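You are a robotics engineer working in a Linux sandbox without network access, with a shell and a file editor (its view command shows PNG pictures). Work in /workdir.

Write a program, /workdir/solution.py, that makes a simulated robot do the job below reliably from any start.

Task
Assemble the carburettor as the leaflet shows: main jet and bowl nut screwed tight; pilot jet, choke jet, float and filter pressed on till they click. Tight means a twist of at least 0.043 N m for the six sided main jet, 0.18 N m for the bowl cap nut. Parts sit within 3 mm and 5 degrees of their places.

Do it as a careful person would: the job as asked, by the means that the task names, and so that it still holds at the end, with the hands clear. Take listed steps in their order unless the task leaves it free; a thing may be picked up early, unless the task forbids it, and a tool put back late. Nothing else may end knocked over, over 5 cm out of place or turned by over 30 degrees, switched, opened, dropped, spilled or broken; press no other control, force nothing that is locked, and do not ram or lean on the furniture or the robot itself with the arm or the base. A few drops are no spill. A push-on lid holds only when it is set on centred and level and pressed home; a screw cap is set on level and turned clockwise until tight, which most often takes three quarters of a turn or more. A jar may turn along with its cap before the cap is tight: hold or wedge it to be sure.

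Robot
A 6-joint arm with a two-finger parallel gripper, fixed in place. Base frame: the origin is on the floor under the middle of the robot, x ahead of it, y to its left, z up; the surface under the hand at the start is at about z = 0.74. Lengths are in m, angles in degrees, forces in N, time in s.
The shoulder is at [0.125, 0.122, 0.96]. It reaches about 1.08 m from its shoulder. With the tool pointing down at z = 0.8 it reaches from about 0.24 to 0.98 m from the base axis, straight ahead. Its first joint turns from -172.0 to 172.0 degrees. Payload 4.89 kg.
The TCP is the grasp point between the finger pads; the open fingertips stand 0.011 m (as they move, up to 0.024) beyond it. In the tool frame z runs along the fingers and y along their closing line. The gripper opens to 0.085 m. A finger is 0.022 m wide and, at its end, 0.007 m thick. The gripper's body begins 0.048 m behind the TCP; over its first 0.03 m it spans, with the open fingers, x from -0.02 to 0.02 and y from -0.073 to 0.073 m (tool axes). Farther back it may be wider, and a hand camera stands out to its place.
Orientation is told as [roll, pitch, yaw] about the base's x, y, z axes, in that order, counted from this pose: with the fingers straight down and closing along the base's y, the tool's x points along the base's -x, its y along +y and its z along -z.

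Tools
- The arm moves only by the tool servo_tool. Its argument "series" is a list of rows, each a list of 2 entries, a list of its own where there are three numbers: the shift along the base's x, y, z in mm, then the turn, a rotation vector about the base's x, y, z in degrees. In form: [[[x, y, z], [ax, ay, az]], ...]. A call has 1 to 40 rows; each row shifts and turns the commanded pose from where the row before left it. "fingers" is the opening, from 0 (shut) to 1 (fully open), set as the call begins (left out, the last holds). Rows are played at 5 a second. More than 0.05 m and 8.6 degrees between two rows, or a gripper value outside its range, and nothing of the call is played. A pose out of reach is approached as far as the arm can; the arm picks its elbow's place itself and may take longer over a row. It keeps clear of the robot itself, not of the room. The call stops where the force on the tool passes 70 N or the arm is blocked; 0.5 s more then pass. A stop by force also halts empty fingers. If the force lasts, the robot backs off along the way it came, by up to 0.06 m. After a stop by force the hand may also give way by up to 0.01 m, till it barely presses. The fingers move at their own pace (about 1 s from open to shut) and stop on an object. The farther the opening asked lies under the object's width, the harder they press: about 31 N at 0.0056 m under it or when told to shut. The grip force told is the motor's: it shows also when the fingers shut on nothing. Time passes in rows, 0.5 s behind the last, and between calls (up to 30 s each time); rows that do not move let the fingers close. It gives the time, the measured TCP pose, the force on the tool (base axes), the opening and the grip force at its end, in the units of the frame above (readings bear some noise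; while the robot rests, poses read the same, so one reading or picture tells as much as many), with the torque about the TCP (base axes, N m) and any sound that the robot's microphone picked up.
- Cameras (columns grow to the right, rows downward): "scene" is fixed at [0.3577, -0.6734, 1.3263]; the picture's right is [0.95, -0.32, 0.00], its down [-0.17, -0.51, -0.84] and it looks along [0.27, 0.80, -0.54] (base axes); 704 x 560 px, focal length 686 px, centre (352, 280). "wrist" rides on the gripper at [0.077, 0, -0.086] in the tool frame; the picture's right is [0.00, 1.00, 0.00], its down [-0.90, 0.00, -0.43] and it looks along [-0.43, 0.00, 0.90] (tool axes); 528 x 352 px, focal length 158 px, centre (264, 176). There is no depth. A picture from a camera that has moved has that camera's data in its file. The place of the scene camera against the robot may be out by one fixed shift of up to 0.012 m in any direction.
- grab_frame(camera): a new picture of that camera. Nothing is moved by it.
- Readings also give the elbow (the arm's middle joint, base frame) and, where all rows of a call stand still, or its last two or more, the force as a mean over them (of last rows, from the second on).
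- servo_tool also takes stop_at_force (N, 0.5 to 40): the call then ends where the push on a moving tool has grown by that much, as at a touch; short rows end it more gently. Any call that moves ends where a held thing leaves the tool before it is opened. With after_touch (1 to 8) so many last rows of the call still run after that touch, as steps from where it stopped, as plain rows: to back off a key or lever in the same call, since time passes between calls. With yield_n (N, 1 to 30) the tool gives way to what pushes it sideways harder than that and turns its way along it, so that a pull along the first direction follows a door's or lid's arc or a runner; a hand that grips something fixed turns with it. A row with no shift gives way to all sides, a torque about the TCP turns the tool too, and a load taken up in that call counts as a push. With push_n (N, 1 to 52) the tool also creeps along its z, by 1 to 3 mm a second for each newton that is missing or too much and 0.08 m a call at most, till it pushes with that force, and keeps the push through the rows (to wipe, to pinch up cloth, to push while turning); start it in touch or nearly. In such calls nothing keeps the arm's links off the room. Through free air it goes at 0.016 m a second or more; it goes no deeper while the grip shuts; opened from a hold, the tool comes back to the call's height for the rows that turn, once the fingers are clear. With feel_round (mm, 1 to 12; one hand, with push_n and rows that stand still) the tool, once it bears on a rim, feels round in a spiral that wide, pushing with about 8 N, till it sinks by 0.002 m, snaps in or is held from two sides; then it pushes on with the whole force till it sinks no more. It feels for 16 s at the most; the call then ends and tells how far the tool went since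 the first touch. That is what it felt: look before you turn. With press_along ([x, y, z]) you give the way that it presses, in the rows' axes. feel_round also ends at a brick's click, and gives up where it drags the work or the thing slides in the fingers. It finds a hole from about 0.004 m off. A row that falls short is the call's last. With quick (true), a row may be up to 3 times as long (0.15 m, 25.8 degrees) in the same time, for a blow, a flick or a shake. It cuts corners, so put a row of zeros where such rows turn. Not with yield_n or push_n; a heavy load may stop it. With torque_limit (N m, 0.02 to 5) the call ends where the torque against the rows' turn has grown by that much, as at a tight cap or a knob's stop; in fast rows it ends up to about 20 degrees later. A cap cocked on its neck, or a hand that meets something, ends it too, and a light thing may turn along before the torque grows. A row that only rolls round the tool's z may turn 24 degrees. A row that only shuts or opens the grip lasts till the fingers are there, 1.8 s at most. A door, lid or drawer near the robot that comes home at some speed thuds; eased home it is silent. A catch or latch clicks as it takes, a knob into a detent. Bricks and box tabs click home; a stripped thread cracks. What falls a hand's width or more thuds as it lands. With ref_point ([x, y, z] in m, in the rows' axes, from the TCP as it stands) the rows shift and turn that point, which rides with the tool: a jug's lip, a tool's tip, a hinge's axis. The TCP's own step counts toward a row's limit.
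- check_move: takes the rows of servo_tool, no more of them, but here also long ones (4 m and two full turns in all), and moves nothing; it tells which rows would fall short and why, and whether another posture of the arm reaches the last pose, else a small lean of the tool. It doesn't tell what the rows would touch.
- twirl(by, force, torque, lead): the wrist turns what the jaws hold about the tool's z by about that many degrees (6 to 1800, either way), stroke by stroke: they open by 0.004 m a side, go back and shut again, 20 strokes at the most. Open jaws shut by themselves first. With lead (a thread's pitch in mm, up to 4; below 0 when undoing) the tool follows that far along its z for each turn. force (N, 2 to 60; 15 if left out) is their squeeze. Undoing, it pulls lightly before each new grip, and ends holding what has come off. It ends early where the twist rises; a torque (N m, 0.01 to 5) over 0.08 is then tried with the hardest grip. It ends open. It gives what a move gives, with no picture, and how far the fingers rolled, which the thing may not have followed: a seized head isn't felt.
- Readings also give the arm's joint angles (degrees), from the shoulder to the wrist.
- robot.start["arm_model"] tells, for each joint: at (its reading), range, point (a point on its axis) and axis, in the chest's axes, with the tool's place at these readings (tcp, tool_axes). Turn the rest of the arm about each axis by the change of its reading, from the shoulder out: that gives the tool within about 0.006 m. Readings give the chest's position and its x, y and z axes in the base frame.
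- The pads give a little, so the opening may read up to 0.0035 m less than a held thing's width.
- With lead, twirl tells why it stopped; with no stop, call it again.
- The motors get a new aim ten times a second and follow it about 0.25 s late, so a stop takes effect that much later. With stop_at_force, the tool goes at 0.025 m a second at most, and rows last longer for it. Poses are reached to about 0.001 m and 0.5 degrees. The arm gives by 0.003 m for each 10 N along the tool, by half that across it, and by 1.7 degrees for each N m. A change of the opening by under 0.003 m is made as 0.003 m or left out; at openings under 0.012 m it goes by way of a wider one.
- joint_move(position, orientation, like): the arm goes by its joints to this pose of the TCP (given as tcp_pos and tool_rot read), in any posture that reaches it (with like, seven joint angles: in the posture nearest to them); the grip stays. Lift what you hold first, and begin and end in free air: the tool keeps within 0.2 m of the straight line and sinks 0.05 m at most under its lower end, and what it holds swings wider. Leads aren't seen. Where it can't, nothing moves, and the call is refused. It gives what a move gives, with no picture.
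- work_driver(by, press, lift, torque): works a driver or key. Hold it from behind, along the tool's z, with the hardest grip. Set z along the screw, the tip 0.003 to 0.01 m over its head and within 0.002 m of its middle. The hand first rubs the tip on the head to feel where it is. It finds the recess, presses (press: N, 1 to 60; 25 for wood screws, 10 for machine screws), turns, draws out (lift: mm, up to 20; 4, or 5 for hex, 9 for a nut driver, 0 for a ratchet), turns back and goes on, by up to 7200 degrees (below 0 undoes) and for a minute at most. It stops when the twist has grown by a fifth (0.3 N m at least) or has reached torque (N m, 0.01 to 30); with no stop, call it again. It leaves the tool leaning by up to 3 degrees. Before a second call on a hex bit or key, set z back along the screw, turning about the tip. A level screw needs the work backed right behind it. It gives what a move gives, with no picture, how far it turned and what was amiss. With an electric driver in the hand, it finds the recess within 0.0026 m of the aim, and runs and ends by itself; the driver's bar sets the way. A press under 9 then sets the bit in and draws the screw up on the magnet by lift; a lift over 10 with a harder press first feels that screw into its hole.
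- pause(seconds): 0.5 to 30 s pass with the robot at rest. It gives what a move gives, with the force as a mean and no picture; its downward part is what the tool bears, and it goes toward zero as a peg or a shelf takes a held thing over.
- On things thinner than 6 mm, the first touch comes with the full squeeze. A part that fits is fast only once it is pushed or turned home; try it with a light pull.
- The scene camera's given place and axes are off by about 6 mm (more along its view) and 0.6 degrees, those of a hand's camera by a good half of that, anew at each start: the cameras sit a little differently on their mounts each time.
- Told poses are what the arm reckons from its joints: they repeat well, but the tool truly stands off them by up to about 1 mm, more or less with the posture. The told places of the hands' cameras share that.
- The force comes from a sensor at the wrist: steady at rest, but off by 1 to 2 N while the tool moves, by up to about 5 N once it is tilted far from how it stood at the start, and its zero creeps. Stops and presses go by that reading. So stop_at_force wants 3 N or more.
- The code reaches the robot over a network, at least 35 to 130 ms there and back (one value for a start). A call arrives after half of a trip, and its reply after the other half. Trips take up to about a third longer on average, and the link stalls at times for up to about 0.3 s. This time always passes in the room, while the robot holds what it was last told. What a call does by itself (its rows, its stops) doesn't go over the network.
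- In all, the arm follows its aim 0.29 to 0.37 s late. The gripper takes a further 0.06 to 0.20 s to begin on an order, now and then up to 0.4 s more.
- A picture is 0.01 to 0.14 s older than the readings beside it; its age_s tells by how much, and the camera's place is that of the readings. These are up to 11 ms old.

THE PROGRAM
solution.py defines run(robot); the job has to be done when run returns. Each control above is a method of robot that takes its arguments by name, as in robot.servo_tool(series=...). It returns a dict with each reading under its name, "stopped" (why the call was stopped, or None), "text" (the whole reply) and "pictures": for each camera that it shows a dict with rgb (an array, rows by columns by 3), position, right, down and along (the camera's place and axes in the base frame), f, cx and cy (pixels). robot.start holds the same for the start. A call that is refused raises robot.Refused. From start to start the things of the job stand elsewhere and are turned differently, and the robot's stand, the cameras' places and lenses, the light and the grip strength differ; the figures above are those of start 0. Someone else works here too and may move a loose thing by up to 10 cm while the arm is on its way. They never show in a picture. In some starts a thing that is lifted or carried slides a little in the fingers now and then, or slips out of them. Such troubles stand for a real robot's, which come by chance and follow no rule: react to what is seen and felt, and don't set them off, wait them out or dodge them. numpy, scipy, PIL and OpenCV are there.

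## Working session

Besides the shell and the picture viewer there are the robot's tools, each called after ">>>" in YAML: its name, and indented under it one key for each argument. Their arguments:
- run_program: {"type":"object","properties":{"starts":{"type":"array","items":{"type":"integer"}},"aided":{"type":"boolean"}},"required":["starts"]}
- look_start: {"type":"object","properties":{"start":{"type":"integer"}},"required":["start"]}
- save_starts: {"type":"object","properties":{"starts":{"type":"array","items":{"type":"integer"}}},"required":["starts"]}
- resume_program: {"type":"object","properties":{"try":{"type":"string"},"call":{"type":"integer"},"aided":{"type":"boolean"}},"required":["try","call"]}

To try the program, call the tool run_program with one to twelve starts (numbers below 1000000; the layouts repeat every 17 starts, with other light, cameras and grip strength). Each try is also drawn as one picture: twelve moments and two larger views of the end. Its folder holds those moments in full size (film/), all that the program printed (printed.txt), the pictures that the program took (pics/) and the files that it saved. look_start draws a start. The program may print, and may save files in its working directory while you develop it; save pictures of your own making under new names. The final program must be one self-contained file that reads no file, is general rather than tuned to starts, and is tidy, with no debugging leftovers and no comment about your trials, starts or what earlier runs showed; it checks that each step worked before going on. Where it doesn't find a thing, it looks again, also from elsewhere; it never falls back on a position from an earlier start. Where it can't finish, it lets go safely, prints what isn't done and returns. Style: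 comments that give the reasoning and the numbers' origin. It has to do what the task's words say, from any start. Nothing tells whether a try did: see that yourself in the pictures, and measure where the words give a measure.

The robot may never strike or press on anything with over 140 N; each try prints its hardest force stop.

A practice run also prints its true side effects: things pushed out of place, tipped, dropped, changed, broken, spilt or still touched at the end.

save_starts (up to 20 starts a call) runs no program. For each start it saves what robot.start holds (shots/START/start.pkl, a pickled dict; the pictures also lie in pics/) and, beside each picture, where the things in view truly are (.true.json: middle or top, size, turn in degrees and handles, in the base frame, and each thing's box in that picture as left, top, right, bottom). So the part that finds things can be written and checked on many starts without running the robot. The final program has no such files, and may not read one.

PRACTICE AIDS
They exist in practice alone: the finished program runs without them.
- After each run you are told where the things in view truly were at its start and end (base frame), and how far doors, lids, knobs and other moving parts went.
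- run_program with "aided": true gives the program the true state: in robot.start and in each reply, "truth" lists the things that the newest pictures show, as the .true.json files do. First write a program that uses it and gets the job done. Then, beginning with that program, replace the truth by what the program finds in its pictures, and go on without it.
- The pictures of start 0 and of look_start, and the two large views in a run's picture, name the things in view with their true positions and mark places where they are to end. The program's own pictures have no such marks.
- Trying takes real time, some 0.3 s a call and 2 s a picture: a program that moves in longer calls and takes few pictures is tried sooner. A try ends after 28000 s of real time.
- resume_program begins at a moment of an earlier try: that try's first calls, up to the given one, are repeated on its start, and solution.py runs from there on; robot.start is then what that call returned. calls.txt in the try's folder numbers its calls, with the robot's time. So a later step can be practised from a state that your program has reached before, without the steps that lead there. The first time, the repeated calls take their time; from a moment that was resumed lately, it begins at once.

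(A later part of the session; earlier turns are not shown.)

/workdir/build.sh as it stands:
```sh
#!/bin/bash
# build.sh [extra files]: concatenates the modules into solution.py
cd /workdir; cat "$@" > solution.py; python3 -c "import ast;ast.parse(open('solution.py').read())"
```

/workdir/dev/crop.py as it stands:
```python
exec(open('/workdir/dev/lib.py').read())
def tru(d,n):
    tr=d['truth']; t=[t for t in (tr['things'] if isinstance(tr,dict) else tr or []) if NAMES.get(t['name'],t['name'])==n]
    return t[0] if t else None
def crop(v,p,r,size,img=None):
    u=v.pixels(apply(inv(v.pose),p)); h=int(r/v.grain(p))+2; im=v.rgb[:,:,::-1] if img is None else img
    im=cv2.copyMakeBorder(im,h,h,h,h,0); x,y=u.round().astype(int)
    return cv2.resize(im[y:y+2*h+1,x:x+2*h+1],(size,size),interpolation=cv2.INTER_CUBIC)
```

```bash
cd /workdir && cat src/h_plan.py
```

```text
# ---------------------------------------------------------------------------
# How each part is held and where it goes.
# ---------------------------------------------------------------------------

def grasps(width, z, x=0.0, tilt=0.0, along=0.0, spin=0.0):
    """A grasp with the camera on either side, as (tool pose in the part's frame, width).

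    The fingers close along the part's y, after a spin about its axis. They come from its top,
    or tilted from there toward its x. The point `along` mm from the middle of the pads' tip
    edge is at (x, z) of the part.
    """
    G = turn(z=spin) @ shift(x, 0, z) @ turn(y=tilt) @ shift(-along, 0, fingertip(width)) @ DOWN
    return [(G, width), (G @ turn(z=180), width)]


def lying_grasps(width, z, depth):
    """Grasps of a lying part round the point z of its axis, reaching `depth` below the axis.

    They take it in the corner of the pads, with the hand tilted, so that the same tilt the
    other way stands it upright.
    """
    found = []
    for tilt in (45, 38, 52, 32, 62):
        slope = np.tan(np.radians(tilt))
        found += grasps(width, z + np.clip(depth * (slope - 1 / slope) / 2, -4, 4), -depth, tilt, -11)
    return found


def flat_grasps(width, spin=0):
    """Grasps of a thin, flat part by its edge.

    The pads' tips are bevelled by 2 mm, so upright they have to reach under the part. Where it lies
    flat on something, only their corners get hold of it.
    """
    return (grasps(width, -3, spin=spin) + grasps(width, 0, tilt=45, along=11, spin=spin)
            + grasps(width, 0, tilt=32, along=11, spin=spin))


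def pinches(name, pose):
    """Grasps from all sides that only serve to lay a part elsewhere, as (drawback, grasp, width).

    Pinched askew or off its middle, the part turns in the fingers: that is the drawback.
    """
    shape = SHAPES[name]
    skin, middle = apply(pose, np.vstack([SKINS[name], shape.points])), apply(pose, shape.middle)
    low, height = skin[:, 2].min(), np.ptp(skin[:, 2])
    lying = abs(pose[2, 2]) < 0.5
    axis = heading(pose[:3, 2] if lying else pose[:3, 0])
    square = 90 if lying else min(SAME_AFTER.get(name, 15), 90)
    for yaw in range(0, 360, 15):
        frame = shift(*middle[:2], low + 0.3 + 0.2 * max(height - 10, 0)) @ turn(z=axis + yaw)
        reach = apply(inv(frame), skin)[:, 0].max()
        askew = abs(wrap(yaw - 90, square)) / 45 + 0.3 * (lying and abs(wrap(yaw, 180)) > 45)
        for tilt, step in product((0, -25, 25, -45, 45), np.linspace(-1, 1, 7)):
            # The pads' lowest point, which is a corner if they are tilted, moves along the part.
            along = step * (min(reach, 11) if tilt else 0.5 * reach + 7)
            tips = frame @ shift(along) @ turn(y=tilt) @ shift(-11 * np.sign(tilt))
            x, y, z = apply(inv(tips), skin).T
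            covered, firm = y[(np.abs(x) < 11) & (z > 0)], (np.abs(x) < 9.5) & (z > 2.5)
            # The flat of the pads has to meet the part before their bevel does, and the palm must clear it.
            if firm.any() and np.ptp(y[firm]) > max(np.ptp(covered) - 0.3, 0.6 * np.ptp(y)) and z.max() < 58:
                width = np.ptp(covered)
                off = norm(apply(inv(tips), middle)[::2] - (x[firm].mean(), z[firm].mean())) / shape.radius
                if width < FULL_OPENING - 10:
                    G = inv(pose) @ tips @ shift(y=covered.min() + width / 2) @ grasps(width, 0)[0][0]
                    yield askew + off + 0.02 * abs(along) + 0.01 * abs(tilt), G, width


class Fit(NamedTuple):
    """A part's place in the body's frame and how to get it there. Heights count from the seat."""
    seat: np.ndarray  # its pose when it's home
    turn: int         # the step in which it may be turned about its axis there (360: one way only)
    entry: float      # from this height on it can touch the body
    inside: float     # at this height it's surely past the rim
    release: float    # the hand takes it at least this deep
    push: float       # the force that takes it past the rim (N)
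    grasps: list


FITS = {
    'choke jet': Fit(shift(-21, -13, 84.5), 15, 8.5, 4.8, 3.2, 10, lying_grasps(9.8, 15, 4.4) + grasps(9.8, 11)),
    'pilot jet': Fit(shift(-21, 13, 84.5), 15, 8.2, 4.8, 3.2, 10, lying_grasps(7.8, 15, 3.4) + grasps(7.8, 11)),
    'needle': Fit(shift(16, 0, 83.3), 15, 8.7, 6.2, 4.7, 3.5,
                  grasps(5, 10, along=-5) + grasps(5, 10, along=-7.5) + lying_grasps(5, 12.5, 2.1)),
    'tube': Fit(shift(0, 0, 92.4), 15, 25.6, 14, 10, 8, grasps(11, 23.5) + lying_grasps(11, 29, 5)),
    'main jet': Fit(shift(0, 0, 120.1), 15, 4.7, 4.2, 2.6, 5, lying_grasps(10.3, 9.5, 4) + grasps(9, 5, spin=90)),
    'float': Fit(shift(6.9, 0, 88.2) @ turn(z=-90), 360, 6, 2.4, 0, 6, grasps(46, 4, 1, spin=90)),
    'gasket': Fit(shift(0, 0, 80) @ turn(z=90), 180, 4, 3.2, 1, 3, flat_grasps(68) + flat_grasps(60.2, 90)),
    'bowl': Fit(shift(0, 0, 81.5) @ turn(z=90), 180, 52, 7, 0, 8,
                grasps(58.2, 12, spin=90) + grasps(66.4, 12) + grasps(58.2, 20, spin=90) + grasps(66.4, 20)),
    'washer': Fit(shift(0, 0, 112.5), 15, 21, 4.9, 3.2, 3.5, flat_grasps(24.2)),
    'nut': Fit(shift(0, 0, 114), 15, 19, 13, 0, 6, grasps(22, 6, spin=90) + grasps(22, 12, spin=90)
               + grasps(25.4, 17, -9, 45, -11)),
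    'filter': Fit(shift(26.1, -50.5, 73.8), 15, 11.7, 5, 0, 10, lying_grasps(22, 29, 9.5) + grasps(22, 25)),
}
# Width across the flats, height of the fingertips over the part's lower end, how much higher it stands
# when it's put on, the squeeze (N), the twist (N m: 1.4 times the least that is asked) and the pitch.
THREADS = {'main jet': (9, 6.3, 2.4, 20, 0.06, 0.8), 'nut': (22, 6, 3.8, 25, 0.25, 1.0)}


@cache
def turns(step):
    return [turn(z=angle) for angle in range(0, 360, step)]


def usable(T, slant=0.2):
    """The fingers close about level, and the hand leans less than the 63 degrees at which it meets the table."""
    return abs(T[2, 1]) < slant and -T[2, 2] > 0.45


def rollovers(name, pose):
    """How often the part has to be rolled onto another side before one of its own grasps takes it to its seat."""
    return int(pose[2, 2] < -0.8) + int(pose[2, 2] < 0.5 and name in ('needle', 'float', 'bowl'))


def can_lay(name, rest, G, width):
    """Whether a hand that holds the part so can lay it in this way on a bare table."""
    pad = box(*hand_boxes(width)[0, :6])
    return any(usable(T) and apply(T, pad)[:, 2].min() > -0.8
               for T in (rest @ S @ G for S in turns(SAME_AFTER.get(name, 15))))


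def room_to_grasp(room, T, width, floor, spares=(10, 6), wanted=0.5):
    """The room on the way down to a part, and the opening that gives it."""
    best = -np.inf, None
    for spare in spares:
        # The gap between the fingers and the part counts as room too.
        least = min(room.from_above(T, (width, width + spare), wanted, floor), spare / 2 - 0.5)
        if least > best[0]:
            best = least, width + spare
        if least > 2.5:
            break
    return best


def ways_to_pick(name, pose, G, width, room):
    """[(room, part pose, opening), ...] for a grasp, the best first. The poses differ by the part's symmetry."""
    ways = []
    for P in (pose @ S for S in turns(SAME_AFTER.get(name, 15))):
        # A part that isn't round has to be taken as it leans.
        if usable(P @ G, 0.45 if name in SAME_AFTER else 0.2):
            least, opening = room_to_grasp(room, P @ G, width, underside(name, pose))
            ways.append((least - 0.003 * abs(room.arm.posture(P @ G)[1]), P, opening))
    return sorted(ways, key=lambda way: -way[0])


def ways_to_fit(name, body, G, width, room):
    """[(room, seat pose, height over the seat at which to let go), ...] for a grasp, the best first."""
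    fit, ways = FITS[name], []
    for S in (body @ fit.seat @ S for S in turns(fit.turn)):
        T = S @ G
        if usable(T):
            for height in sorted({0, fit.release / 2, fit.release}):
                least = min(room.from_above(raised(T, height), (width, width + 5), -1), 4)
                ways.append((least - 0.004 * abs(room.arm.posture(T)[1]) - 0.3 * height / fit.inside, S, height))
                if least > 1.5 or least < -8:
                    break
    return sorted(ways, key=lambda way: -way[0])


NUDGE = 9.0  # mm from the tower to where a part on the deck can be pinched


class Planner:
    """Chooses among a part's grasps by the room that the hand has where it lies and at its seat."""

    EASY = 1.0   # mm of room that are worth no detour

    def __init__(self, name, body, room):
        self.name, self.body, self.room = name, body, room
        self.fittings = {}

    def picks(self, pose):
        """All ways to pick the part up, as (merit, (grasp, width, part pose, opening))."""
        name = self.name
        for G, width in FITS[name].grasps:
            for least, P, opening in ways_to_pick(name, pose, G, width, self.room)[:1]:
                if least > 0:
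                    yield min(least, 2.5), (G, width, P, opening)
        for drawback, G, width in pinches(name, pose) if name not in SET_OUT_AT else ():
            least, opening = room_to_grasp(self.room, pose @ G, width, underside(name, pose), (10, 6, 4), -0.5)
            if least > -0.5:
                yield min(least, 2.6) - drawback, (G, width, pose, opening)

    def moves(self, pose):
        """[(pick, way of resting), ...] to lay the part anew, those that leave the least to do first."""
        name, rests = self.name, RESTS[self.name]
        # A small part on its head is leant over by 60 degrees: let go, it topples.
        if pose[2, 2] < -0.8 and name not in ('float', 'bowl'):
            rests = rests + [(resting(name, x=120), 360), (resting(name, y=-120), 360)]
        moves = [(merit - 5 * rollovers(name, rest[0]), pick, rest) for merit, pick in self.picks(pose)
                 for rest in rests if can_lay(name, rest[0], *pick[:2])]
        return [move[1:] for move in sorted(moves, key=lambda move: -move[0])]

    def nudge(self, pose):
        """(tool pose, shift) by which one finger of the open hand pushes the part out into the open, or None."""
        skin = apply(pose, SKINS[self.name])
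        low, clutter = skin[:, 2].min(), np.vstack(self.room.clouds)
        clutter = cKDTree(clutter[clutter[:, 2] > low + 2])
        ways = [(sum(min(clutter.query(skin + s * way)[0].min(), 3) for s in (0.15, 0.3, 0.5, 1)), way)
                for way in (NUDGE * S[:3, 0] for S in turns(15))]

        def landing(tip):
            """How high the fingertip stands when its pad or the backing (on its +y side) bears on the part."""
            x, y, z = apply(inv(tip), skin).T
            return max(z[(np.abs(x) < 11) & (np.abs(y) < 3)].max(initial=0.7),
                       z[(np.abs(x) < 7.5) & (np.abs(y - 6) < 4)].max(initial=0) - 6)

        pushes = []
        for gap, way in sorted(ways, key=lambda f: -f[0])[:6]:
            middle = shift(*skin.mean(0)[:2], low) @ turn(z=heading(way))
            for back, side, S in product(np.arange(0, SHAPES[self.name].radius + 12, 1.5), range(-12, 13, 6), turns(30)):
                tip = middle @ shift(-back, side) @ S
                height = landing(tip)
                bite = landing(shift(*0.4 * way) @ tip) - height
                if bite > 0.7:
                    pushes.append((gap + min(bite, 3) - 0.1 * abs(side), raised(tip, height), way))
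        for _, tip, way in sorted(pushes, key=lambda push: -push[0]):
            for G, width in grasps(FULL_OPENING, 0):
                T = tip @ shift(y=-width / 2 - 3.2) @ G
                if all(self.room.from_above(shift(*s * way) @ T, width, -0.5, low) > -0.5 for s in (0, 0.3, 0.6)):
                    return T, way
        return None

    def direct(self, pose):
        """(room, grasp's number, pick, seat, height to let go) for the best way from the pose to the seat, or None."""
        plans = []
        for k, (G, width) in enumerate(FITS[self.name].grasps):
            picks = ways_to_pick(self.name, pose, G, width, self.room)
            if picks and picks[0][0] > 0:
                if k not in self.fittings:
                    self.fittings[k] = ways_to_fit(self.name, self.body, G, width, self.room)
                for room, seat, height in self.fittings[k][:1]:
                    # At the seat all is known to half a millimetre, and a graze only ends the push early.
                    if room > -1.5:
                        plans.append((min(picks[0][0], room + 3), k, (G, width, *picks[0][1:]), seat, height))
            if plans and plans[-1][0] > 1.9:
                break
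        return max(plans, key=lambda plan: plan[0] - 0.05 * plan[1], default=None)

    def eases(self, place, wanted):
        """Whether the part can go on from this place: to its seat with the wanted room, or else rolled over again."""
        left = rollovers(self.name, place)
        if left:
            return not wanted and any(rollovers(self.name, rest[0]) < left for _, rest in self.moves(place)[:1])
        # It won't lie there just as planned.
        nearly = (shift(*place[:3, 3] + (d, d, 0)) @ turn(z=2 * d) @ shift(*-place[:3, 3]) @ place for d in (0, -3, 3))
        return all((self.direct(T) or [0])[0] > wanted for T in nearly)
```

```bash
cd /workdir && cat src/i_job.py src/j_dev.py
```

```text
# ---------------------------------------------------------------------------
# The job.
# ---------------------------------------------------------------------------

TOUCH = 4.0    # N; the least push that stands clear of the force sensor's errors
PATIENCE = 12  # mishaps that one part may have; a search of the whole bench in vain counts as five

# First opening beyond the part's width, step (mm) and the squeeze that is enough (N): the gasket is
# a frail frame, and a hard squeeze flips the washer on edge.
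LIGHT_GRIPS = {'gasket': (0.5, 0.25, 1.5), 'washer': (-1.5, 0.7, 6)}

SLIM = ('choke jet', 'pilot jet', 'needle', 'tube', 'filter')

# Offsets (mm) at which a part is offered to its seat, till it goes in.
# They lie along and across the pads; a part can slide along them, but not across.
OFFSETS = sorted(((u, v) for u in np.arange(-3, 3.1) for v in (-1, 0, 1)), key=lambda o: o[0] ** 2 + 3 * o[1] ** 2)[:11]


class Job:
    def __init__(self, robot):
        self.arm = Arm(robot)
        self.world = World(self.arm)
        self.held = None       # (name, tool pose in the part's frame, width)
        self.last_seen = None  # where the part in work left the fingers
        self.views = None      # pictures that have just shown where it is
        self.seated = None     # its seat, once it is let go or has slipped out there
        self.homes = {}        # where the thin parts were set out
        self.clicks = 0        # how many were heard before its turn

    # -- Handling ------------------------------------------------------------

    def carry(self, goal):
        name, G, _ = self.held
        self.world.travel(goal, apply(inv(G), SHAPES[name].corners))
        self.check_grip()

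    def check_grip(self):
        if self.arm.reply['grasp_force'] < 0.6 or self.arm.width < self.held[2] - 3:
            raise Slipped('it slipped out of the fingers')

    def close_on(self, name, width):
        """Shuts the fingers: hard on what bears it, step by step on the two thin parts."""
        arm = self.arm
        if name not in LIGHT_GRIPS:
            arm.grip(0)
        else:
            # The squeeze grows by 6 N a millimetre. The fingers ignore steps under 3 mm,
            # so each trial begins from a wider opening.
            first, step, force = LIGHT_GRIPS[name]
            for opening in np.arange(width + first, width - 5, -step):
                arm.grip(width + 6)
                if arm.grip(opening)['grasp_force'] >= force:
                    break
        log('grip', name, arm.width, arm.reply['grasp_force'])  # DEV

    def pick(self, name, views, G, width, pose, opening, square=True):
        """With `square`, the part has to be as wide in the fingers as the grasp says."""
        arm, world, shape = self.arm, self.world, SHAPES[name]
        arm.opening = opening
        world.failed.append(pose @ G)  # till it has worked
        world.travel(raised(pose @ G, CLEAR))
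        # A last look, as someone may have moved the part meanwhile.
        view, others = world.look(), world.others(name)
        score = likeness([view], shape, pose, others)
        log('last look', name, score, world.told(name))  # DEV
        if score is not None and score < 0.15:
            raise Trouble('it was moved')
        pose = refine(views + [view], shape, pose, (1, 1, 0, 0, 0, 2), (1, 0, 0), others)
        T = pose @ G
        # Where the pads come within 2 mm of what the part lies on, they feel for it: that tells
        # the part's height better than the pictures do.
        spare = apply(T, box(*hand_boxes(opening)[0, :6]))[:, 2].min() - underside(name, pose)
        feel = -1 < spare < 2
        arm.settle(raised(T, CLEAR))
        if not arm.lower(T[2, 3] + 6, TOUCH, 5):
            arm.settle(raised(T, 6))
            touched = arm.lower(T[2, 3] - feel * (spare + 3), TOUCH, 1.5)
            if feel and touched and abs(arm.pose[2, 3] - T[2, 3] + spare) < 2:
                log('felt', arm.pose[2, 3] - T[2, 3] + spare)  # DEV
                pose = raised(pose, arm.pose[2, 3] - T[2, 3] + spare)
        log('at part', inv(G) @ inv(pose) @ arm.pose, arm.reply['stopped'])  # DEV
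        if arm.pose[2, 3] - T[2, 3] > 2:
            raise Trouble('the fingers met something above it')
        world.origins.setdefault(name, world.foot(name))
        self.close_on(name, width)
        if arm.reply['grasp_force'] < 1.5 or arm.width < 3 or square and abs(arm.width - width) > 1 + 0.12 * width:
            world.misses.append(world.foot(name))
            arm.grip(opening)
            raise Trouble('the fingers did not close on it')
        # The fingers centre and square the part, but leave it where it was along the pads.
        slide = (inv(arm.pose) @ pose @ G)[:3, 3]
        self.held = name, G @ shift(-slide[0], 0, -slide[2]), arm.width
        del world.poses[name]
        arm.aim = arm.pose
        arm.move(raised(arm.aim, 20), step=8)
        self.check_grip()
        world.failed.pop()
        world.look(); log('lifted', world.told(name, arm.pose @ inv(self.held[1])))  # DEV

    def let_go(self, spare):
        self.arm.grip(min(self.held[2] + spare, FULL_OPENING))
        self.held = None
        self.arm.move(raised(self.arm.aim, 25), step=10)

    def lay_down(self, pose):
        name, G, _ = self.held
        T = pose @ G
        self.carry(raised(T, CLEAR))
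        self.arm.lower(T[2, 3] + 8, TOUCH, 5) or self.arm.lower(T[2, 3] - 4, 3, 1.5)
        log('laid', name, self.arm.pose[2, 3] - T[2, 3])  # DEV
        self.let_go(8)
        self.world.poses[name] = pose
        self.world.used.append(self.world.foot(name))

    def places(self, name, G, width, near, rests):
        """Poses on free bench in which a part that is held so can be laid, the roomiest first."""
        room = self.world.room(name)
        # The thin parts are best laid back on their ribs.
        if name in self.homes:
            yield from (way[1] for way in ways_to_pick(name, self.homes[name], G, width, room)[:1] if way[0] > 1)
        for spot, (rest, period) in product(self.world.free_spots(name, near), rests):
            for yaw in range(0, max(period, 1), 30):
                ways = ways_to_pick(name, shift(*spot) @ turn(z=yaw) @ rest, G, width, room)
                if ways and ways[0][0] > 2.5:
                    yield ways[0][1]

    def detour(self, planner, pose, plan):
        """A way to pick the part up, and a place to lay it from which it is easier to take."""
        first = None
        for k, (pick, rest) in enumerate(planner.moves(pose)[:60]):
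            for place in islice(self.places(planner.name, *pick[:2], pose[:3, 3], [rest]), 24):
                if planner.eases(place, plan[0] + 0.7 if plan else 0):
                    return pick, place
                first = first or (pick, place)
            if first and k > 8:
                break
        # With no way to take it as it lies, any move is worth a try.
        return None if plan else first

    def push_out(self, name, T, way):
        """Pushes a part that no grasp reaches along with one finger."""
        arm, world = self.arm, self.world
        world.failed.append(T)
        arm.opening = FULL_OPENING
        world.travel(raised(T, 20))
        arm.settle(raised(T, 12))
        arm.lower(T[2, 3] - 1, TOUCH, 1.5)
        log('nudge down', name, inv(T) @ arm.pose, arm.reply['stopped'])  # DEV
        if arm.pose[2, 3] < T[2, 3] + 3:
            arm.move(shift(*way) @ arm.aim, step=1.5, stop_at_force=8)
            world.poses[name] = shift(*way) @ world.poses[name]
        log('drawn', name, inv(T) @ arm.pose, arm.force, arm.reply['stopped'])  # DEV
        arm.move(raised(arm.aim, 25), step=10)

    def take(self, name):
        """Picks the part up so that it can go to its seat, laying it elsewhere first if need be.

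        Returns the seat's pose in the body's frame, and the height over it at which to let go.
        """
        world = self.world
        for _ in range(6):
            views = self.views or world.locate(name, self.last_seen)
            self.views, self.last_seen, pose = None, None, world.poses[name]
            if name in SET_OUT_AT and underside(name, pose) > world.table + SET_OUT_AT[name][0] - 2:
                self.homes.setdefault(name, pose)
            planner = Planner(name, world.body, world.room(name))
            plan = planner.direct(pose)
            log('plan', name, inv(world.body) @ pose, plan and (round(plan[0], 1), plan[1]), world.told(name))  # DEV
            detour = self.detour(planner, pose, plan) if plan is None or plan[0] < Planner.EASY else None
            if detour:
                log('detour', detour[1])  # DEV
                self.pick(name, views, *detour[0], square=False)
                self.lay_down(detour[1])
            elif plan:
                _, _, pick, seat, height = plan
                self.pick(name, views, *pick)
                return inv(world.body) @ seat, height
            elif nudge := planner.nudge(pose):
                self.push_out(name, *nudge)
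            else:
                break
        raise Trouble('the hand has no room to take it')

    # -- Fitting -------------------------------------------------------------

    def offer(self, name, seat, height):
        """Brings the held part into its seat, as deep as it goes under a light push."""
        arm, world, fit = self.arm, self.world, FITS[name]
        G = self.held[1]
        self.carry(raised(world.body @ seat @ G, fit.entry + 6))
        # The arm's told poses are off by up to 1 mm, with its posture: so the body is seen anew from here.
        view, part = world.look(), arm.pose @ inv(G)
        body = refine([view], SHAPES['body'], world.body, (1, 1, 0.3, 0, 0, 0.2), (1, 0, 0),
                      world.others('body') + [(SHAPES[name], part)])
        seen = refine([view], SHAPES[name], part, (2, 0, 2, 0, 4, 0), (3, 2, 1, 0), world.others(), arm.pose)  # DEV
        log('hover', name, 'body', inv(world.body) @ body, 'hand', inv(arm.pose) @ seen @ inv(part) @ arm.pose, likeness([view], SHAPES[name], part, world.others()), likeness([view], SHAPES[name], seen, world.others()), world.told(name, part))  # DEV
        T, clear = body @ seat @ G, fit.entry + 3
        for u, v in OFFSETS:
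            aside = np.cross(u * T[:3, 1], (0, 0, 1)) + v * T[:3, 1]
            arm.point(shift(*aside + (0, 0, clear)) @ T, inv(G)[:3, 3])
            log('aimed', inv(body @ seat) @ arm.pose @ inv(G))  # DEV
            arm.lower(T[2, 3] + height - 0.5, fit.push, 1.2)
            self.check_grip()
            depth = arm.pose[2, 3] - T[2, 3]
            log('offer', name, u, v, inv(body @ seat) @ arm.pose @ inv(G), arm.force, arm.reply['stopped'])  # DEV
            # After a push on the rim, a slim part may have swung aside in the fingers and passed outside.
            if depth < fit.inside and ((u, v) == (0, 0) or name not in SLIM):
                return body @ seat
            # A part that has slid down in the fingers seems to stand too high, though it's in its seat.
            if name in SLIM + ('main jet', 'float') and depth < fit.entry + 3:
                if self.hemmed_in(body[:3, 0] if name == 'float' else T[:3, 1]):
                    return body @ seat
            if not fit.inside < depth < fit.entry + 3:
                break
            clear = max(clear, depth + 3)
            arm.move(raised(arm.aim, clear - depth), step=8)
        raise Trouble('it does not go into its place')

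    def hemmed_in(self, way):
        """Whether the held part, lifted off what it stands on, meets a wall within 2.5 mm on both sides."""
        start = self.arm.aim
        lifted = raised(start, 1)
        self.arm.move(lifted)
        walled = all(self.arm.move(shift(*side * way) @ lifted, step=0.7, rest=2, stop_at_force=3) for side in (2.5, -2.5))
        self.arm.move(lifted, *[start] * walled, rest=2)
        log('hemmed', walled)  # DEV
        return walled

    def push_till_click(self, lowest):
        """Pushes straight down, harder each time: a push fit takes 6 to 30 N."""
        for force in (18, 26, 34):
            if self.arm.clicks == self.clicks:
                self.arm.lower(lowest - force / 3 - 2, force, 1)
                log('push', force, self.arm.pose[2, 3] - lowest, self.arm.clicks - self.clicks)  # DEV
        if self.arm.clicks == self.clicks:
            raise Missing('it did not click')

    def feel_top(self, name, seat):
        """Touches the part's top with the shut fingertips. Returns how much higher it stands than it should."""
        arm, room = self.arm, self.world.room(name)
        top = SHAPES[name].corners[:, 2].max()
        T = max((seat @ grasps(0, top, along=along, spin=spin)[0][0]
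                 for along in (0, -5, 5) for spin in range(0, 360, 15)),
                key=lambda T: min(room.from_above(T, 0, -1), 2) - 0.1 * norm((T - seat)[:2, 3])
                - 0.003 * abs(arm.posture(T)[1] - arm.posture(arm.aim)[1]))
        self.world.travel(raised(T, FITS[name].entry + 15))
        arm.grip(0)
        if not arm.lower(T[2, 3] + 8, TOUCH, 5):
            arm.settle(raised(T, 8))
            arm.lower(T[2, 3] - 4, TOUCH, 1.5)
        off = arm.pose[2, 3] - T[2, 3]
        log('feel', name, off, arm.reply['stopped'])  # DEV
        if not -2.5 < off < FITS[name].entry:
            raise Missing('it is not felt in its place')
        return off

    def screw(self, name, seat):
        """Turns the part clockwise by its flats till the twist has twice in a row reached its mark."""
        arm, room = self.arm, self.world.room(name)
        flats, tips, start, squeeze, torque, lead = THREADS[name]
        if self.held is None:
            self.feel_top(name, seat)
            arm.move(raised(arm.aim, 15), step=8)
            T = max((raised(seat @ S @ grasps(flats, tips, spin=90)[0][0], start) for S in turns(60)),
                    key=lambda T: min(room(T, flats + 8), 1) - 0.01 * abs(arm.posture(T)[1] + 30))
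            arm.opening = flats + 8
            self.world.travel(raised(T, 20))
            arm.settle(raised(T, 10))
            if arm.lower(T[2, 3], TOUCH, 2):
                raise Trouble('the fingers do not fit round it')
        self.held, tight = None, 0
        # Both threads are about three turns long.
        for _ in range(5):
            reply = arm.read(arm.robot.twirl(by=480, force=squeeze, torque=torque, lead=lead))
            arm.aim, arm.opening = arm.pose, arm.width
            log('twirl', name, (inv(seat) @ arm.pose)[:3, 3] - (0, 0, fingertip(flats) + tips), reply.get('fingers rolled'), reply['stopped'])  # DEV
            stopped = 'rose to the torque' in (reply['stopped'] or '')
            tight = tight + 1 if stopped and (tight == 0 or reply['fingers rolled'] < 30) else int(stopped)
            if tight == 2:
                break
        arm.move(raised(arm.aim, 25), step=10)
        if tight < 2:
            raise Trouble('it does not come tight')

    def inspect(self, name, seat):
        """Looks whether the part lies in its seat. If it lies askew, it is to be taken from there."""
        world, shape = self.world, SHAPES[name]
        world.poses[name] = seat
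        views, others = world.look_at(apply(seat, shape.middle), (150, 185, 230)), world.others(name)
        del world.poses[name]
        poses = [refine(views, shape, raised(seat, z), (2, 2, 2, 4, 4, 3 * (name in SAME_AFTER)), (3, 2, 1, 0), others)
                 for z in (0, 2.5, 5)]
        score, pose = world.weigh(name, [(likeness(views, shape, T, others) or 0, T) for T in poses], others)[0]
        if views and score < 0.3:
            free = leaning(views, name, [pose, raised(seat, 12)], world.table, others)
            free_score, free = world.weigh(name, [free], others)[0]
            log('  free', score, free_score, inv(seat) @ free)  # DEV
            if free_score > max(score + 0.06, 0.42):
                score, pose = free_score, free
        off = norm(apply(pose, shape.corners) - apply(seat, shape.corners)).max()
        log('inspect', name, score, inv(seat) @ pose, off, world.told(name, seat), world.told(name, pose))  # DEV
        if score < 0.25:
            raise Missing('it is not seen in its place')
        # A float that has fallen into its forks is taken up again, to be pushed home in the grasp.
        if off > 2.3 or name == 'float':
            world.poses[name], self.views = pose, views
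            raise Missing('it lies askew')

    def secure(self, name, seat):
        """Presses or screws home a part that stands in its seat, and checks that it is there."""
        if name in ('float', 'gasket', 'bowl', 'washer'):
            return self.inspect(name, seat)
        if name in THREADS:
            self.screw(name, seat)
        off = self.feel_top(name, seat)
        if name in ('choke jet', 'pilot jet', 'filter'):
            self.push_till_click(self.arm.pose[2, 3] - off)
        elif off > 1.5:
            self.arm.lower(self.arm.pose[2, 3] - off, 10, 1.2)
            raise Trouble(f'it stood {off:.1f} mm too high')
        self.arm.move(raised(self.arm.aim, 25), step=10)

    def install(self, name):
        if self.seated is None:
            seat = self.offer(name, *self.take(name))
            # These two may tip under a fingertip, so they are pushed home in the grasp.
            if name in ('float', 'filter'):
                self.push_till_click((seat @ self.held[1])[2, 3])
            # An upright hand stays round the nut, but lets it settle level on its thread.
            if name == 'nut' and self.held[1][2, 2] < -0.99:
                self.arm.grip(self.held[2] + 5)
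            else:
                self.let_go(5)
            self.seated = seat
        if name not in ('float', 'filter') or self.arm.clicks == self.clicks:
            self.secure(name, self.seated)
        log('done', name)  # DEV
        self.world.poses[name] = self.seated
        self.world.fitted.add(name)

    def recover(self, trouble):
        """Gets the hand empty and clear after a mishap."""
        arm = self.arm
        arm.aim = arm.pose
        if isinstance(trouble, Missing):
            self.seated, self.last_seen = None, self.world.body[:3, 3]
        if self.held and not isinstance(trouble, Slipped):
            with suppress(Slipped):
                self.put_aside()
        if self.held:
            name, G, _ = self.held
            self.last_seen, self.held = self.world.foot(name, arm.pose @ inv(G)), None
            self.world.look(); log('SLIP', name, inv(self.world.body) @ arm.pose @ inv(G), self.world.told(name, arm.pose @ inv(G)))  # DEV
            # Over its seat, a part often falls right into it: so that is tried first.
            seat = self.world.body @ FITS[name].seat
            if norm((self.last_seen - seat[:3, 3])[:2]) < SHAPES[name].radius + 10:
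                self.seated = seat
        # The robot may tell of the same slip once more as the hand moves off.
        with suppress(Slipped):
            arm.move(raised(arm.aim, 30), step=10)

    def put_aside(self):
        """Lays the held part on free bench or, with no way there, on what is under it."""
        arm, (name, G, width) = self.arm, self.held
        arm.move(raised(arm.aim, 20), step=8)
        for place in islice(self.places(name, G, width, arm.pose[:3, 3], RESTS[name]), 0, 20, 5):
            try:
                return self.lay_down(place)
            except Slipped:
                raise
            except Trouble:
                arm.move(raised(arm.aim, 20), step=8)
        arm.lower(self.world.table, TOUCH, 5)
        self.last_seen = self.world.foot(name, arm.pose @ inv(G))
        self.let_go(8)

    def assemble(self):
        """Fits the parts in their order. Later ones cover earlier ones, so it ends at one that won't go in."""
        self.world.survey()
        log('survey', {n: self.world.foot(n)[:2].round().tolist() for n in self.world.poses})  # DEV
        for name in PARTS:
            self.views = self.last_seen = self.seated = None
            self.clicks, patience = self.arm.clicks, PATIENCE
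            while name not in self.world.fitted and patience > 0:
                try:
                    self.install(name)
                except (Trouble, self.arm.robot.Refused) as trouble:
                    print(f'{name}: {trouble}')
                    log('TROUBLE', name, trouble)  # DEV
                    patience -= 5 if isinstance(trouble, Lost) else 1
                    self.recover(trouble)
            if name not in self.world.fitted:
                if DEV.get('go on'): log('GIVEN UP', name); continue  # DEV
                return


def run(robot):
    job = Job(robot)
    DEV['job'] = job  # DEV
    try:
        job.assemble()
    except (Trouble, robot.Refused) as trouble:
        print(trouble)
        with suppress(Trouble, robot.Refused):
            job.recover(trouble)
    with suppress(Trouble, robot.Refused):
        job.arm.move(raised(job.arm.aim, 80), step=20)
    left = [name for name in PARTS if name not in job.world.fitted]
    print('Not fitted: ' + ', '.join(left) if left else 'The carburettor is assembled.')


DEV = {}  # DEV
TRUE_NAMES = {'needle': 'float needle', 'tube': 'emulsion tube', 'gasket': 'bowl gasket', 'bowl': 'drilled float bowl', 'washer': 'fibre washer', 'main jet': 'six sided main jet', 'float': 'twin float', 'nut': 'bowl cap nut', 'filter': 'fuel filter'}  # DEV
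def _show(a):  # DEV
    if isinstance(a, np.ndarray) and a.shape == (4, 4): return '<%s|%s>' % (_show(a[:3, 3]), _show(rotvec(a)))  # DEV
    if isinstance(a, np.ndarray): return ','.join('%.1f' % x for x in a.ravel())  # DEV
    if isinstance(a, (float, np.floating)): return '%.2f' % a  # DEV
    if isinstance(a, str) and a.startswith('stopped in'): return a.split(':')[1][:22]  # DEV
    return str(a)  # DEV
def log(*a):  # DEV
    if 'job' in DEV: open('log.txt', 'a').write('%4.0f p%d ' % (DEV['job'].arm.reply['time'], DEV.get('pics', 0)) + ' '.join(map(_show, a)) + '\n')  # DEV
def _told(self, name, pose=None):  # DEV
    pose = self.poses[name] if pose is None else pose  # DEV
    tr = DEV.get('truth') or []  # DEV
    for t in tr['things'] if isinstance(tr, dict) else tr:  # DEV
        if t['name'] == TRUE_NAMES.get(name, name): return 'TRUE ' + _show(np.array(t['centre']) * 1000 - apply(pose, SHAPES[name].middle)) + ' tilt %s' % t['tilt']  # DEV
    return ''  # DEV
World.told = _told  # DEV
def _look(self):  # DEV
    import pickle  # DEV
    r = self.arm.robot.grab_frame(camera='wrist'); DEV['truth'] = r.get('truth'); DEV['pics'] = DEV.get('pics', 0) + 1  # DEV
    job = DEV['job']; p = dict(r['pictures']['wrist']); p['rgb'] = cv2.imencode('.png', np.asarray(p['rgb']))[1]  # DEV
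    pickle.dump(dict(time=self.arm.reply['time'], pic=p, hand=(self.arm.pose, self.arm.width), held=job.held, poses=self.poses, fitted=self.fitted, corr=self.camera.correction, bench=self.bench, origins=self.origins, truth=r.get('truth')), open('looks.pkl', 'ab'))  # DEV
    return View(r['pictures']['wrist'], self.camera, (self.arm.pose, self.arm.width))  # DEV
World.look = _look  # DEV
_run = run  # DEV
def run(robot):  # DEV
    if robot.start['time'] < 1: return _run(robot)  # DEV
    import pickle  # DEV
    name = open('/workdir/dev/resume.txt').read().split()[0]  # DEV
    robot.start['arm_model'] = pickle.load(open('/workdir/shots/%d/start.pkl' % (int(name.split('start')[1]) % 17), 'rb'))['arm_model']  # DEV
    f, L = open('/workdir/runs/%s/looks.pkl' % name, 'rb'), []  # DEV
    try:  # DEV
        while True: L.append(pickle.load(f))  # DEV
    except EOFError: pass  # DEV
    if 'time' not in L[0]:  # DEV
        for d, t in zip(L, [float(l.split()[1]) for l in open('/workdir/runs/%s/calls.txt' % name) if 'grab_frame' in l]): d['time'] = t  # DEV
    d = ([d for d in L if d['time'] <= robot.start['time'] + 0.5] or L[:1])[-1]  # DEV
    def survey(w):  # DEV
        w.poses, w.fitted, w.camera.correction, w.bench, w.table = d['poses'], d['fitted'], d['corr'], d['bench'], d['bench'][0]  # DEV
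        w.arm.opening = w.arm.width  # DEV
        w.first_views = [View(dict(x['pic'], rgb=cv2.imdecode(x['pic']['rgb'], 1)), w.camera, x['hand']) for x in L[:15]]; w.origins = d.get('origins', {})  # DEV
        if 'experiment' in globals(): experiment(DEV['job'])  # DEV
    World.survey = survey  # DEV
    _install = Job.install  # DEV
    Job.install = lambda job, n: None if n in job.world.fitted else _install(job, n)  # DEV
    _run(robot)  # DEV
def say(job, *a):  # DEV
    r = job.arm.reply; print(' '.join(map(_show, a)), 'w%.1f g%.0f F%s' % (job.arm.width, r['grasp_force'], _show(job.arm.force)), _show(r['stopped'] or ''), r.get('heard') or '')  # DEV
def true_of(job, name):  # DEV
    job.world.look(); tr = DEV.get('truth') or []  # DEV
    return next((t for t in (tr['things'] if isinstance(tr, dict) else tr) if t['name'] == TRUE_NAMES.get(name, name)), None)  # DEV
```

```bash
cd /workdir && cat dev/bench.py dev/sh.sh dev/lg.sh dev/onbody.py; ls runs | tail -30; du -sh runs; df -h . | tail -1
```

```text
# offline vision benchmark: python3 bench.py survey|close [run regex] [parts]
exec(open('/workdir/dev/crop.py').read())
import re,os
cv2.setNumThreads(1)
def cases(pat):
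    return [r for r in sorted(os.listdir('/workdir/runs')) if re.search(pat,r) and os.path.exists(f'/workdir/runs/{r}/looks.pkl') and os.path.exists(f'/workdir/runs/{r}/log.txt')]
def loglines(r): return [(int(l.split()[1][1:]),' '.join(l.split()[2:])) for l in open(f'/workdir/runs/{r}/log.txt')]
def truths(L,upto):
    th={}
    for d in L[1:upto+1]:
        tr=d['truth']; th.update({NAMES.get(t['name'],t['name']):t for t in (tr['things'] if isinstance(tr,dict) else tr or [])})
    return th
def world_of(r,d,only=None):
    w=World(Arm(FakeRobot(int(r.split('start')[1])%17))); w.poses={n:T for n,T in d['poses'].items() if only is None or n in only}
    w.fitted=set(d['fitted']); w.bench=d['bench']; w.table=w.body[2,3]; w.camera.correction=d['corr']; return w
def err(n,T,t): return norm(apply(T,SHAPES[n].middle)-np.array(t['centre'])*1000)
def tilt(T): return np.degrees(np.arccos(np.clip(T[2,2],-1,1)))
def survey_case(r):
    L=looks(r); n=[p for p,l in loglines(r) if l.startswith('survey')]
    if not n: return None
    n=n[0]; d=L[n+1]; w=world_of(r,d,('body','leaflet','other leaflet')); n=min(n,15)
    V=[view_of(x,d['corr']) for x in L[1:n+1]]; return w,V,truths(L,n)
def close_cases(r):
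    L=looks(r); out=[]
    for p,l in loglines(r):
        m=re.match(r'(close|see) ([a-z ]+?)( \[.*)?$',l)
        if m and p<len(L):
            n=m.group(2); t=tru(L[p],n) or tru(L[p-1],n)
            out.append((n,p,t,L))
    return out
def do_survey(r):
    c=survey_case(r)
    if c is None: return ''
    w,V,th=c; t0=time.time(); w.find_body=lambda:V[:7]; sw=iter([V[7:],[]]); w.sweep=lambda yaw=0:next(sw); w.survey()
    out=[]
    for n in PARTS+BOARDS:
        if n not in w.poses: out.append(n+' MISSED'); continue
        T=w.poses[n]; s=likeness(best_views(V,apply(T,SHAPES[n].middle),SHAPES[n].radius,w.others(n)),SHAPES[n],T,w.others(n)) or 0
        e=err(n,T,th[n]) if n in th else 0
        if e>5 or s<0.45: out.append('%s e%.0f s%.2f'%(n,e,s))
    return '%s %.0fs %s'%(r,time.time()-t0,'; '.join(out))
def do_close(r,parts=None):
    out=[]
    for n,p,t,L in close_cases(r):
        if parts and n not in parts or t is None or sum(q[1]==n for q in out)>2: continue
        d=L[p]; w=world_of(r,d); V=[view_of(L[p-1]),view_of(d)]; w.poses.pop(n,None)
        # where the two optical axes meet
        A=sum(np.eye(3)-np.outer(v.pose[:3,2],v.pose[:3,2]) for v in V); b=sum((np.eye(3)-np.outer(v.told[:3,2],v.told[:3,2]))@v.told[:3,3] for v in V)
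        c=np.array(t['centre'])*1000; point=np.r_[c[:2]+(2,-1),w.table]
        if max(norm(v.pixels(apply(inv(v.pose),c))-v.centre) for v in V)>25: continue
        w.look_closely=lambda *a:V
        ok=w.recognise(n,point,.33)
        if not ok: out.append((r,n,p,0,99,0,t['tilt'])); continue
        T=w.poses[n]; out.append((r,n,p,likeness(V,SHAPES[n],T,w.others(n)),err(n,T,t),tilt(T),t['tilt']))
    return out
if __name__=='__main__':
    from multiprocessing import Pool
    from functools import partial
    R=cases(sys.argv[2] if len(sys.argv)>2 else '^0(32|37|41)')
    with Pool(2) as P:
        if sys.argv[1]=='survey':
            for s in P.imap(do_survey,R): print(s,flush=True)
        else:
            rows=sum(P.map(partial(do_close,parts=sys.argv[3:]),R),[])
            for n in PARTS:
                x=[q for q in rows if q[1]==n]
                if x:
                    s=np.array([q[3] for q in x]); print(n,len(x),'score min/10%%/med %.2f %.2f %.2f'%(s.min(),np.percentile(s,10),np.median(s)),'err med %.1f'%np.median([q[4] for q in x]),'|',' '.join('%s/p%d s%.2f e%.1f t%.0f/%.0f'%(q[0][1:3]+'_'+q[0][9:],*q[2:]) for q in x if q[3]<.45 or q[4]>2.2 or abs(q[5]-q[6])>10))
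#!/bin/bash
# sh.sh RUN [regex] : very compact log
dev/lg.sh $1 "${2:-DROP|plan|nudge|drawn|GOT|GIVEN|TROUBLE|grip}" 170 | grep -v 'skip' | sed -E 's/\|[^>]*>/>/; s/^[0-9]+ //; s/(choke|pilot|main) jet/\1/; s/TRUE /T/; s/ tilt / t/; s/\.[0-9]+([,> ]|$)/\1/g; s/-0([,> ])/0\1/g; s/plan [a-z]+/pl/; s/DROP ([a-z]+) \S+ \S+ ->/DROP \1 ->/; s/GOT.*/GOT/; s/TROUBLE [a-z]+/!/; s/(drawn|down|grip) [a-z]+/\1/' | cut -c1-60 | awk '{printf "%s; ", $0} /GOT|GIVEN/{print ""}' | cut -c1-${3:-900}
#!/bin/bash
# lg.sh run regex : compact log
grep -E "$2" /workdir/runs/$1/log.txt | sed -E 's/ the force on the tool/ F/; s/the twist at the wrist rose.*/TQ/; s/body <([^|]*)\|[^>]*>/b\1/; s/np.float64//; s/^ +//; s/-0\.0([,>| ])/0\1/g; s/([<,| ])0\.0([,>| ])/\10\2/g' | cut -c1-${3:-130}
import random
def _drop_on(job, name):
    w, arm = job.world, job.arm; G = job.held[1]; load = apply(inv(G), SHAPES[name].corners); room = w.room(name); big = SHAPES[name].radius > 20
    for _ in range(3000):
        x, y = random.uniform(-22, 22), random.uniform(-20, 20)
        P = w.body @ shift(x, y, random.uniform(95, 150 if big or name in ('washer', 'nut', 'filter') else 115)) @ turn(z=random.uniform(0, 360)) @ turn(y=random.uniform(0, 25 if big else 90)) @ turn(z=random.uniform(0, 360)) @ shift(*-SHAPES[name].middle)
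        T = P @ G
        if usable(T, .3) and 1 < room(T, (arm.width, arm.width + 8), load) < 5 and room.from_above(T, arm.width + 8, 1) > 1 and all(room(raised(T, z), arm.width, load) > 1 for z in (10, 25, 50)): break
    else: raise Trouble('no drop pose')
    job.carry(T); arm.grip(min(arm.width + 8, 85)); arm.servo([STILL] * 3); job.held = None; arm.move(raised(arm.aim, 50)); t = true_of(job, name)
    log('DROP', name, x, y, '->', t and apply(inv(w.body), np.array(t['centre']) * 1000), t and t['tilt'])
    job.last_seen = w.body[:3, 3]; w.poses[name] = P
_take = Job.take
COUNT = {}
def take(job, name):
    while True:
        r = _take(job, name); t = true_of(job, name)
        log('GOT', name, job.world.told(name, job.arm.pose @ inv(job.held[1])))
        COUNT[name] = COUNT.get(name, 0) + 1
        if COUNT[name] > TIMES.get(name, 0): return r
        _drop_on(job, name)
Job.take = take
TIMES = {n: 2 for n in PARTS[:5]}; PARTS_ALL = PARTS
PATIENCE = 8
DEV['go on'] = True
_install = Job.install
def install(job, name):
    if name not in TIMES and all(PARTS.index(name) > PARTS.index(n) for n in TIMES): raise Lost('skip')
    _install(job, name)
Job.install = install
042_start33
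043_start21
043_start22
043_start27
043_start33
044_start1000
044_start1001
044_start1002
045_start13
045_start5
046_start1
046_start6
047_start2
047_start7
048_start100
048_start101
048_start102
048_start103
048_start104
048_start105
048_start106
048_start107
048_start108
048_start109
048_start110
048_start111
049_start4
049_start6
050_start110
051_start6
6.1G	runs
/dev/vda        252G  7.7G   74G  10% /
```

```bash
cd /workdir && cd dev && time timeout 560 python3 bench.py survey '^048' 2>&1 | cut -c1-200
```

```text
048_start100 67s fuse block e0 s0.34
048_start101 56s needle MISSED; float e2 s0.42; fuse block e0 s0.43; ribbed board e1 s0.40
048_start102 54s fuse block e0 s0.44
048_start103 54s 
048_start104 60s fuse block e5 s0.50
048_start105 56s needle e2 s0.29; main jet e2 s0.43; fuse block e0 s0.41; ribbed board e1 s0.37
048_start106 51s 
048_start107 48s 
048_start108 47s 
048_start109 56s fuse block e7 s0.45
048_start110 64s needle MISSED
048_start111 50s needle e1 s0.39
real	5m37.195s
user	11m2.125s
sys	0m4.344s
```

```bash
cd /workdir && for r in 101 105 110; do grep -E 'survey' runs/048_start$r/log.txt | cut -c1-20; grep -E "survey" runs/048_start$r/log.txt | grep -o "'needle': [^]]*]"; dev/lg.sh 048_start$r 'see needle|plan needle' 120; done
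```

```text
  96 p23 survey {'bo
273 p39   see needle [0.17, 0.07, 0.06, 0.02]
285 p41   see needle [0.49, 0.2, 0.17, 0.16]
285 p41 plan needle <624.6,285.5,741.0|0,0,0> ((2.4), 0)
  94 p23 survey {'bo
256 p43   see needle [0.55, 0.21, 0.13, 0.12]
256 p43 plan needle <607.3,-33.7,740.1|0,0.0,0.1> ((2.4), 0)
  99 p23 survey {'bo
239 p43   see needle [0.65, 0.28, 0.17, 0.16]
239 p43 plan needle <407.6,174.0,739.6|0,0.0,1.3> ((2.4), 0)
```

```bash
cd /workdir && for r in 100 101 102 103 104 105 106 107 108 109 110 111; do echo -n "$r "; grep -E 'survey' runs/048_start$r/log.txt | cut -c1-9 | tr '\n' ' '; grep -E "survey" runs/048_start$r/log.txt | grep -o "'needle': [^]]*]" | tr '\n' ' '; dev/lg.sh 048_start$r 'see needle' 50 | cut -d' ' -f2,7- | tr '\n' ';'; echo; done
```

```text
100   50 p15  'needle': [635.0, 289.0] p27 [0.5, 0.08, 0.06, 0.03];
101   96 p23  p39 [0.17, 0.07, 0.06, 0.02];p41 [0.49, 0.2, 0.17, 0.16];
102   46 p15  'needle': [619.0, -171.0] p31 [0.6, 0.29, 0.12, 0.11];
103   55 p15  'needle': [796.0, 179.0] p35 [0.65, 0.23, 0.13, 0.13];p42 [0.63, 0.34, 0.33, 0.31];p46 [0.58, 0.4, 0.28, 0.26];p53 [0.65, 0.45, 0.26, 0.25];p57 [0.63, 0.42, 0.26, 0.22];p61 [0.66, 0.37, 0.27, 0.26];
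104   50 p15  'needle': [828.0, 286.0] p34 [0.52, 0.21, 0.1, 0.1];
105   94 p23  p43 [0.55, 0.21, 0.13, 0.12];
106   50 p15  'needle': [463.0, 2.0] p33 [0.31, 0.24, 0.2, 0.18];p37 [0.6, 0.24, 0.14, 0.13];
107   56 p16  'needle': [641.0, -177.0] p28 [0.44, 0.16, 0.07, 0.05];p32 [0.53, 0.22, 0.11, 0.11];
108   51 p15  'needle': [781.0, -267.0] p27 [0.62, 0.29, 0.19, 0.18];
109   53 p15  'needle': [803.0, -143.0] p27 [0.35, 0.29, 0.13, 0.11];p31 [0.41, 0.16, 0.13, 0.11];p35 [0.44, 0.15, 0.14, 0.1];
110   99 p23  p43 [0.65, 0.28, 0.17, 0.16];
111   49 p15  'needle': [671.0, 302.0] p34 [0.58, 0.22, 0.15, 0.13];
```

```bash
cd /workdir/dev && time timeout 570 python3 bench.py close '^048_start10[0-7]' 2>&1 | cut -c1-330
```

```text
choke jet 10 score min/10%/med 0.57 0.59 0.64 err med 0.9 | 
pilot jet 12 score min/10%/med 0.62 0.63 0.69 err med 1.1 | 48_101/p34 s0.62 e2.4 t90/90
needle 12 score min/10%/med 0.00 0.42 0.54 err med 0.9 | 48_106/p33 s0.00 e99.0 t0/0 48_107/p28 s0.42 e0.4 t0/0
tube 8 score min/10%/med 0.52 0.59 0.68 err med 1.0 | 
main jet 11 score min/10%/med 0.52 0.55 0.71 err med 1.2 | 
float 12 score min/10%/med 0.38 0.39 0.52 err med 1.1 | 48_101/p56 s0.40 e1.5 t0/0 48_101/p60 s0.38 e1.8 t0/0 48_101/p64 s0.38 e1.8 t0/0
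gasket 7 score min/10%/med 0.65 0.66 0.69 err med 0.7 | 
bowl 8 score min/10%/med 0.62 0.66 0.73 err med 0.8 | 
washer 7 score min/10%/med 0.65 0.69 0.73 err med 0.9 | 
nut 8 score min/10%/med 0.65 0.69 0.74 err med 1.3 | 
filter 8 score min/10%/med 0.60 0.61 0.67 err med 0.8 | 
real	2m7.351s
user	4m9.854s
sys	0m0.991s
```

```bash
cd /workdir && ./build.sh src/[a-j]_*.py
```

```text
(no output)
```

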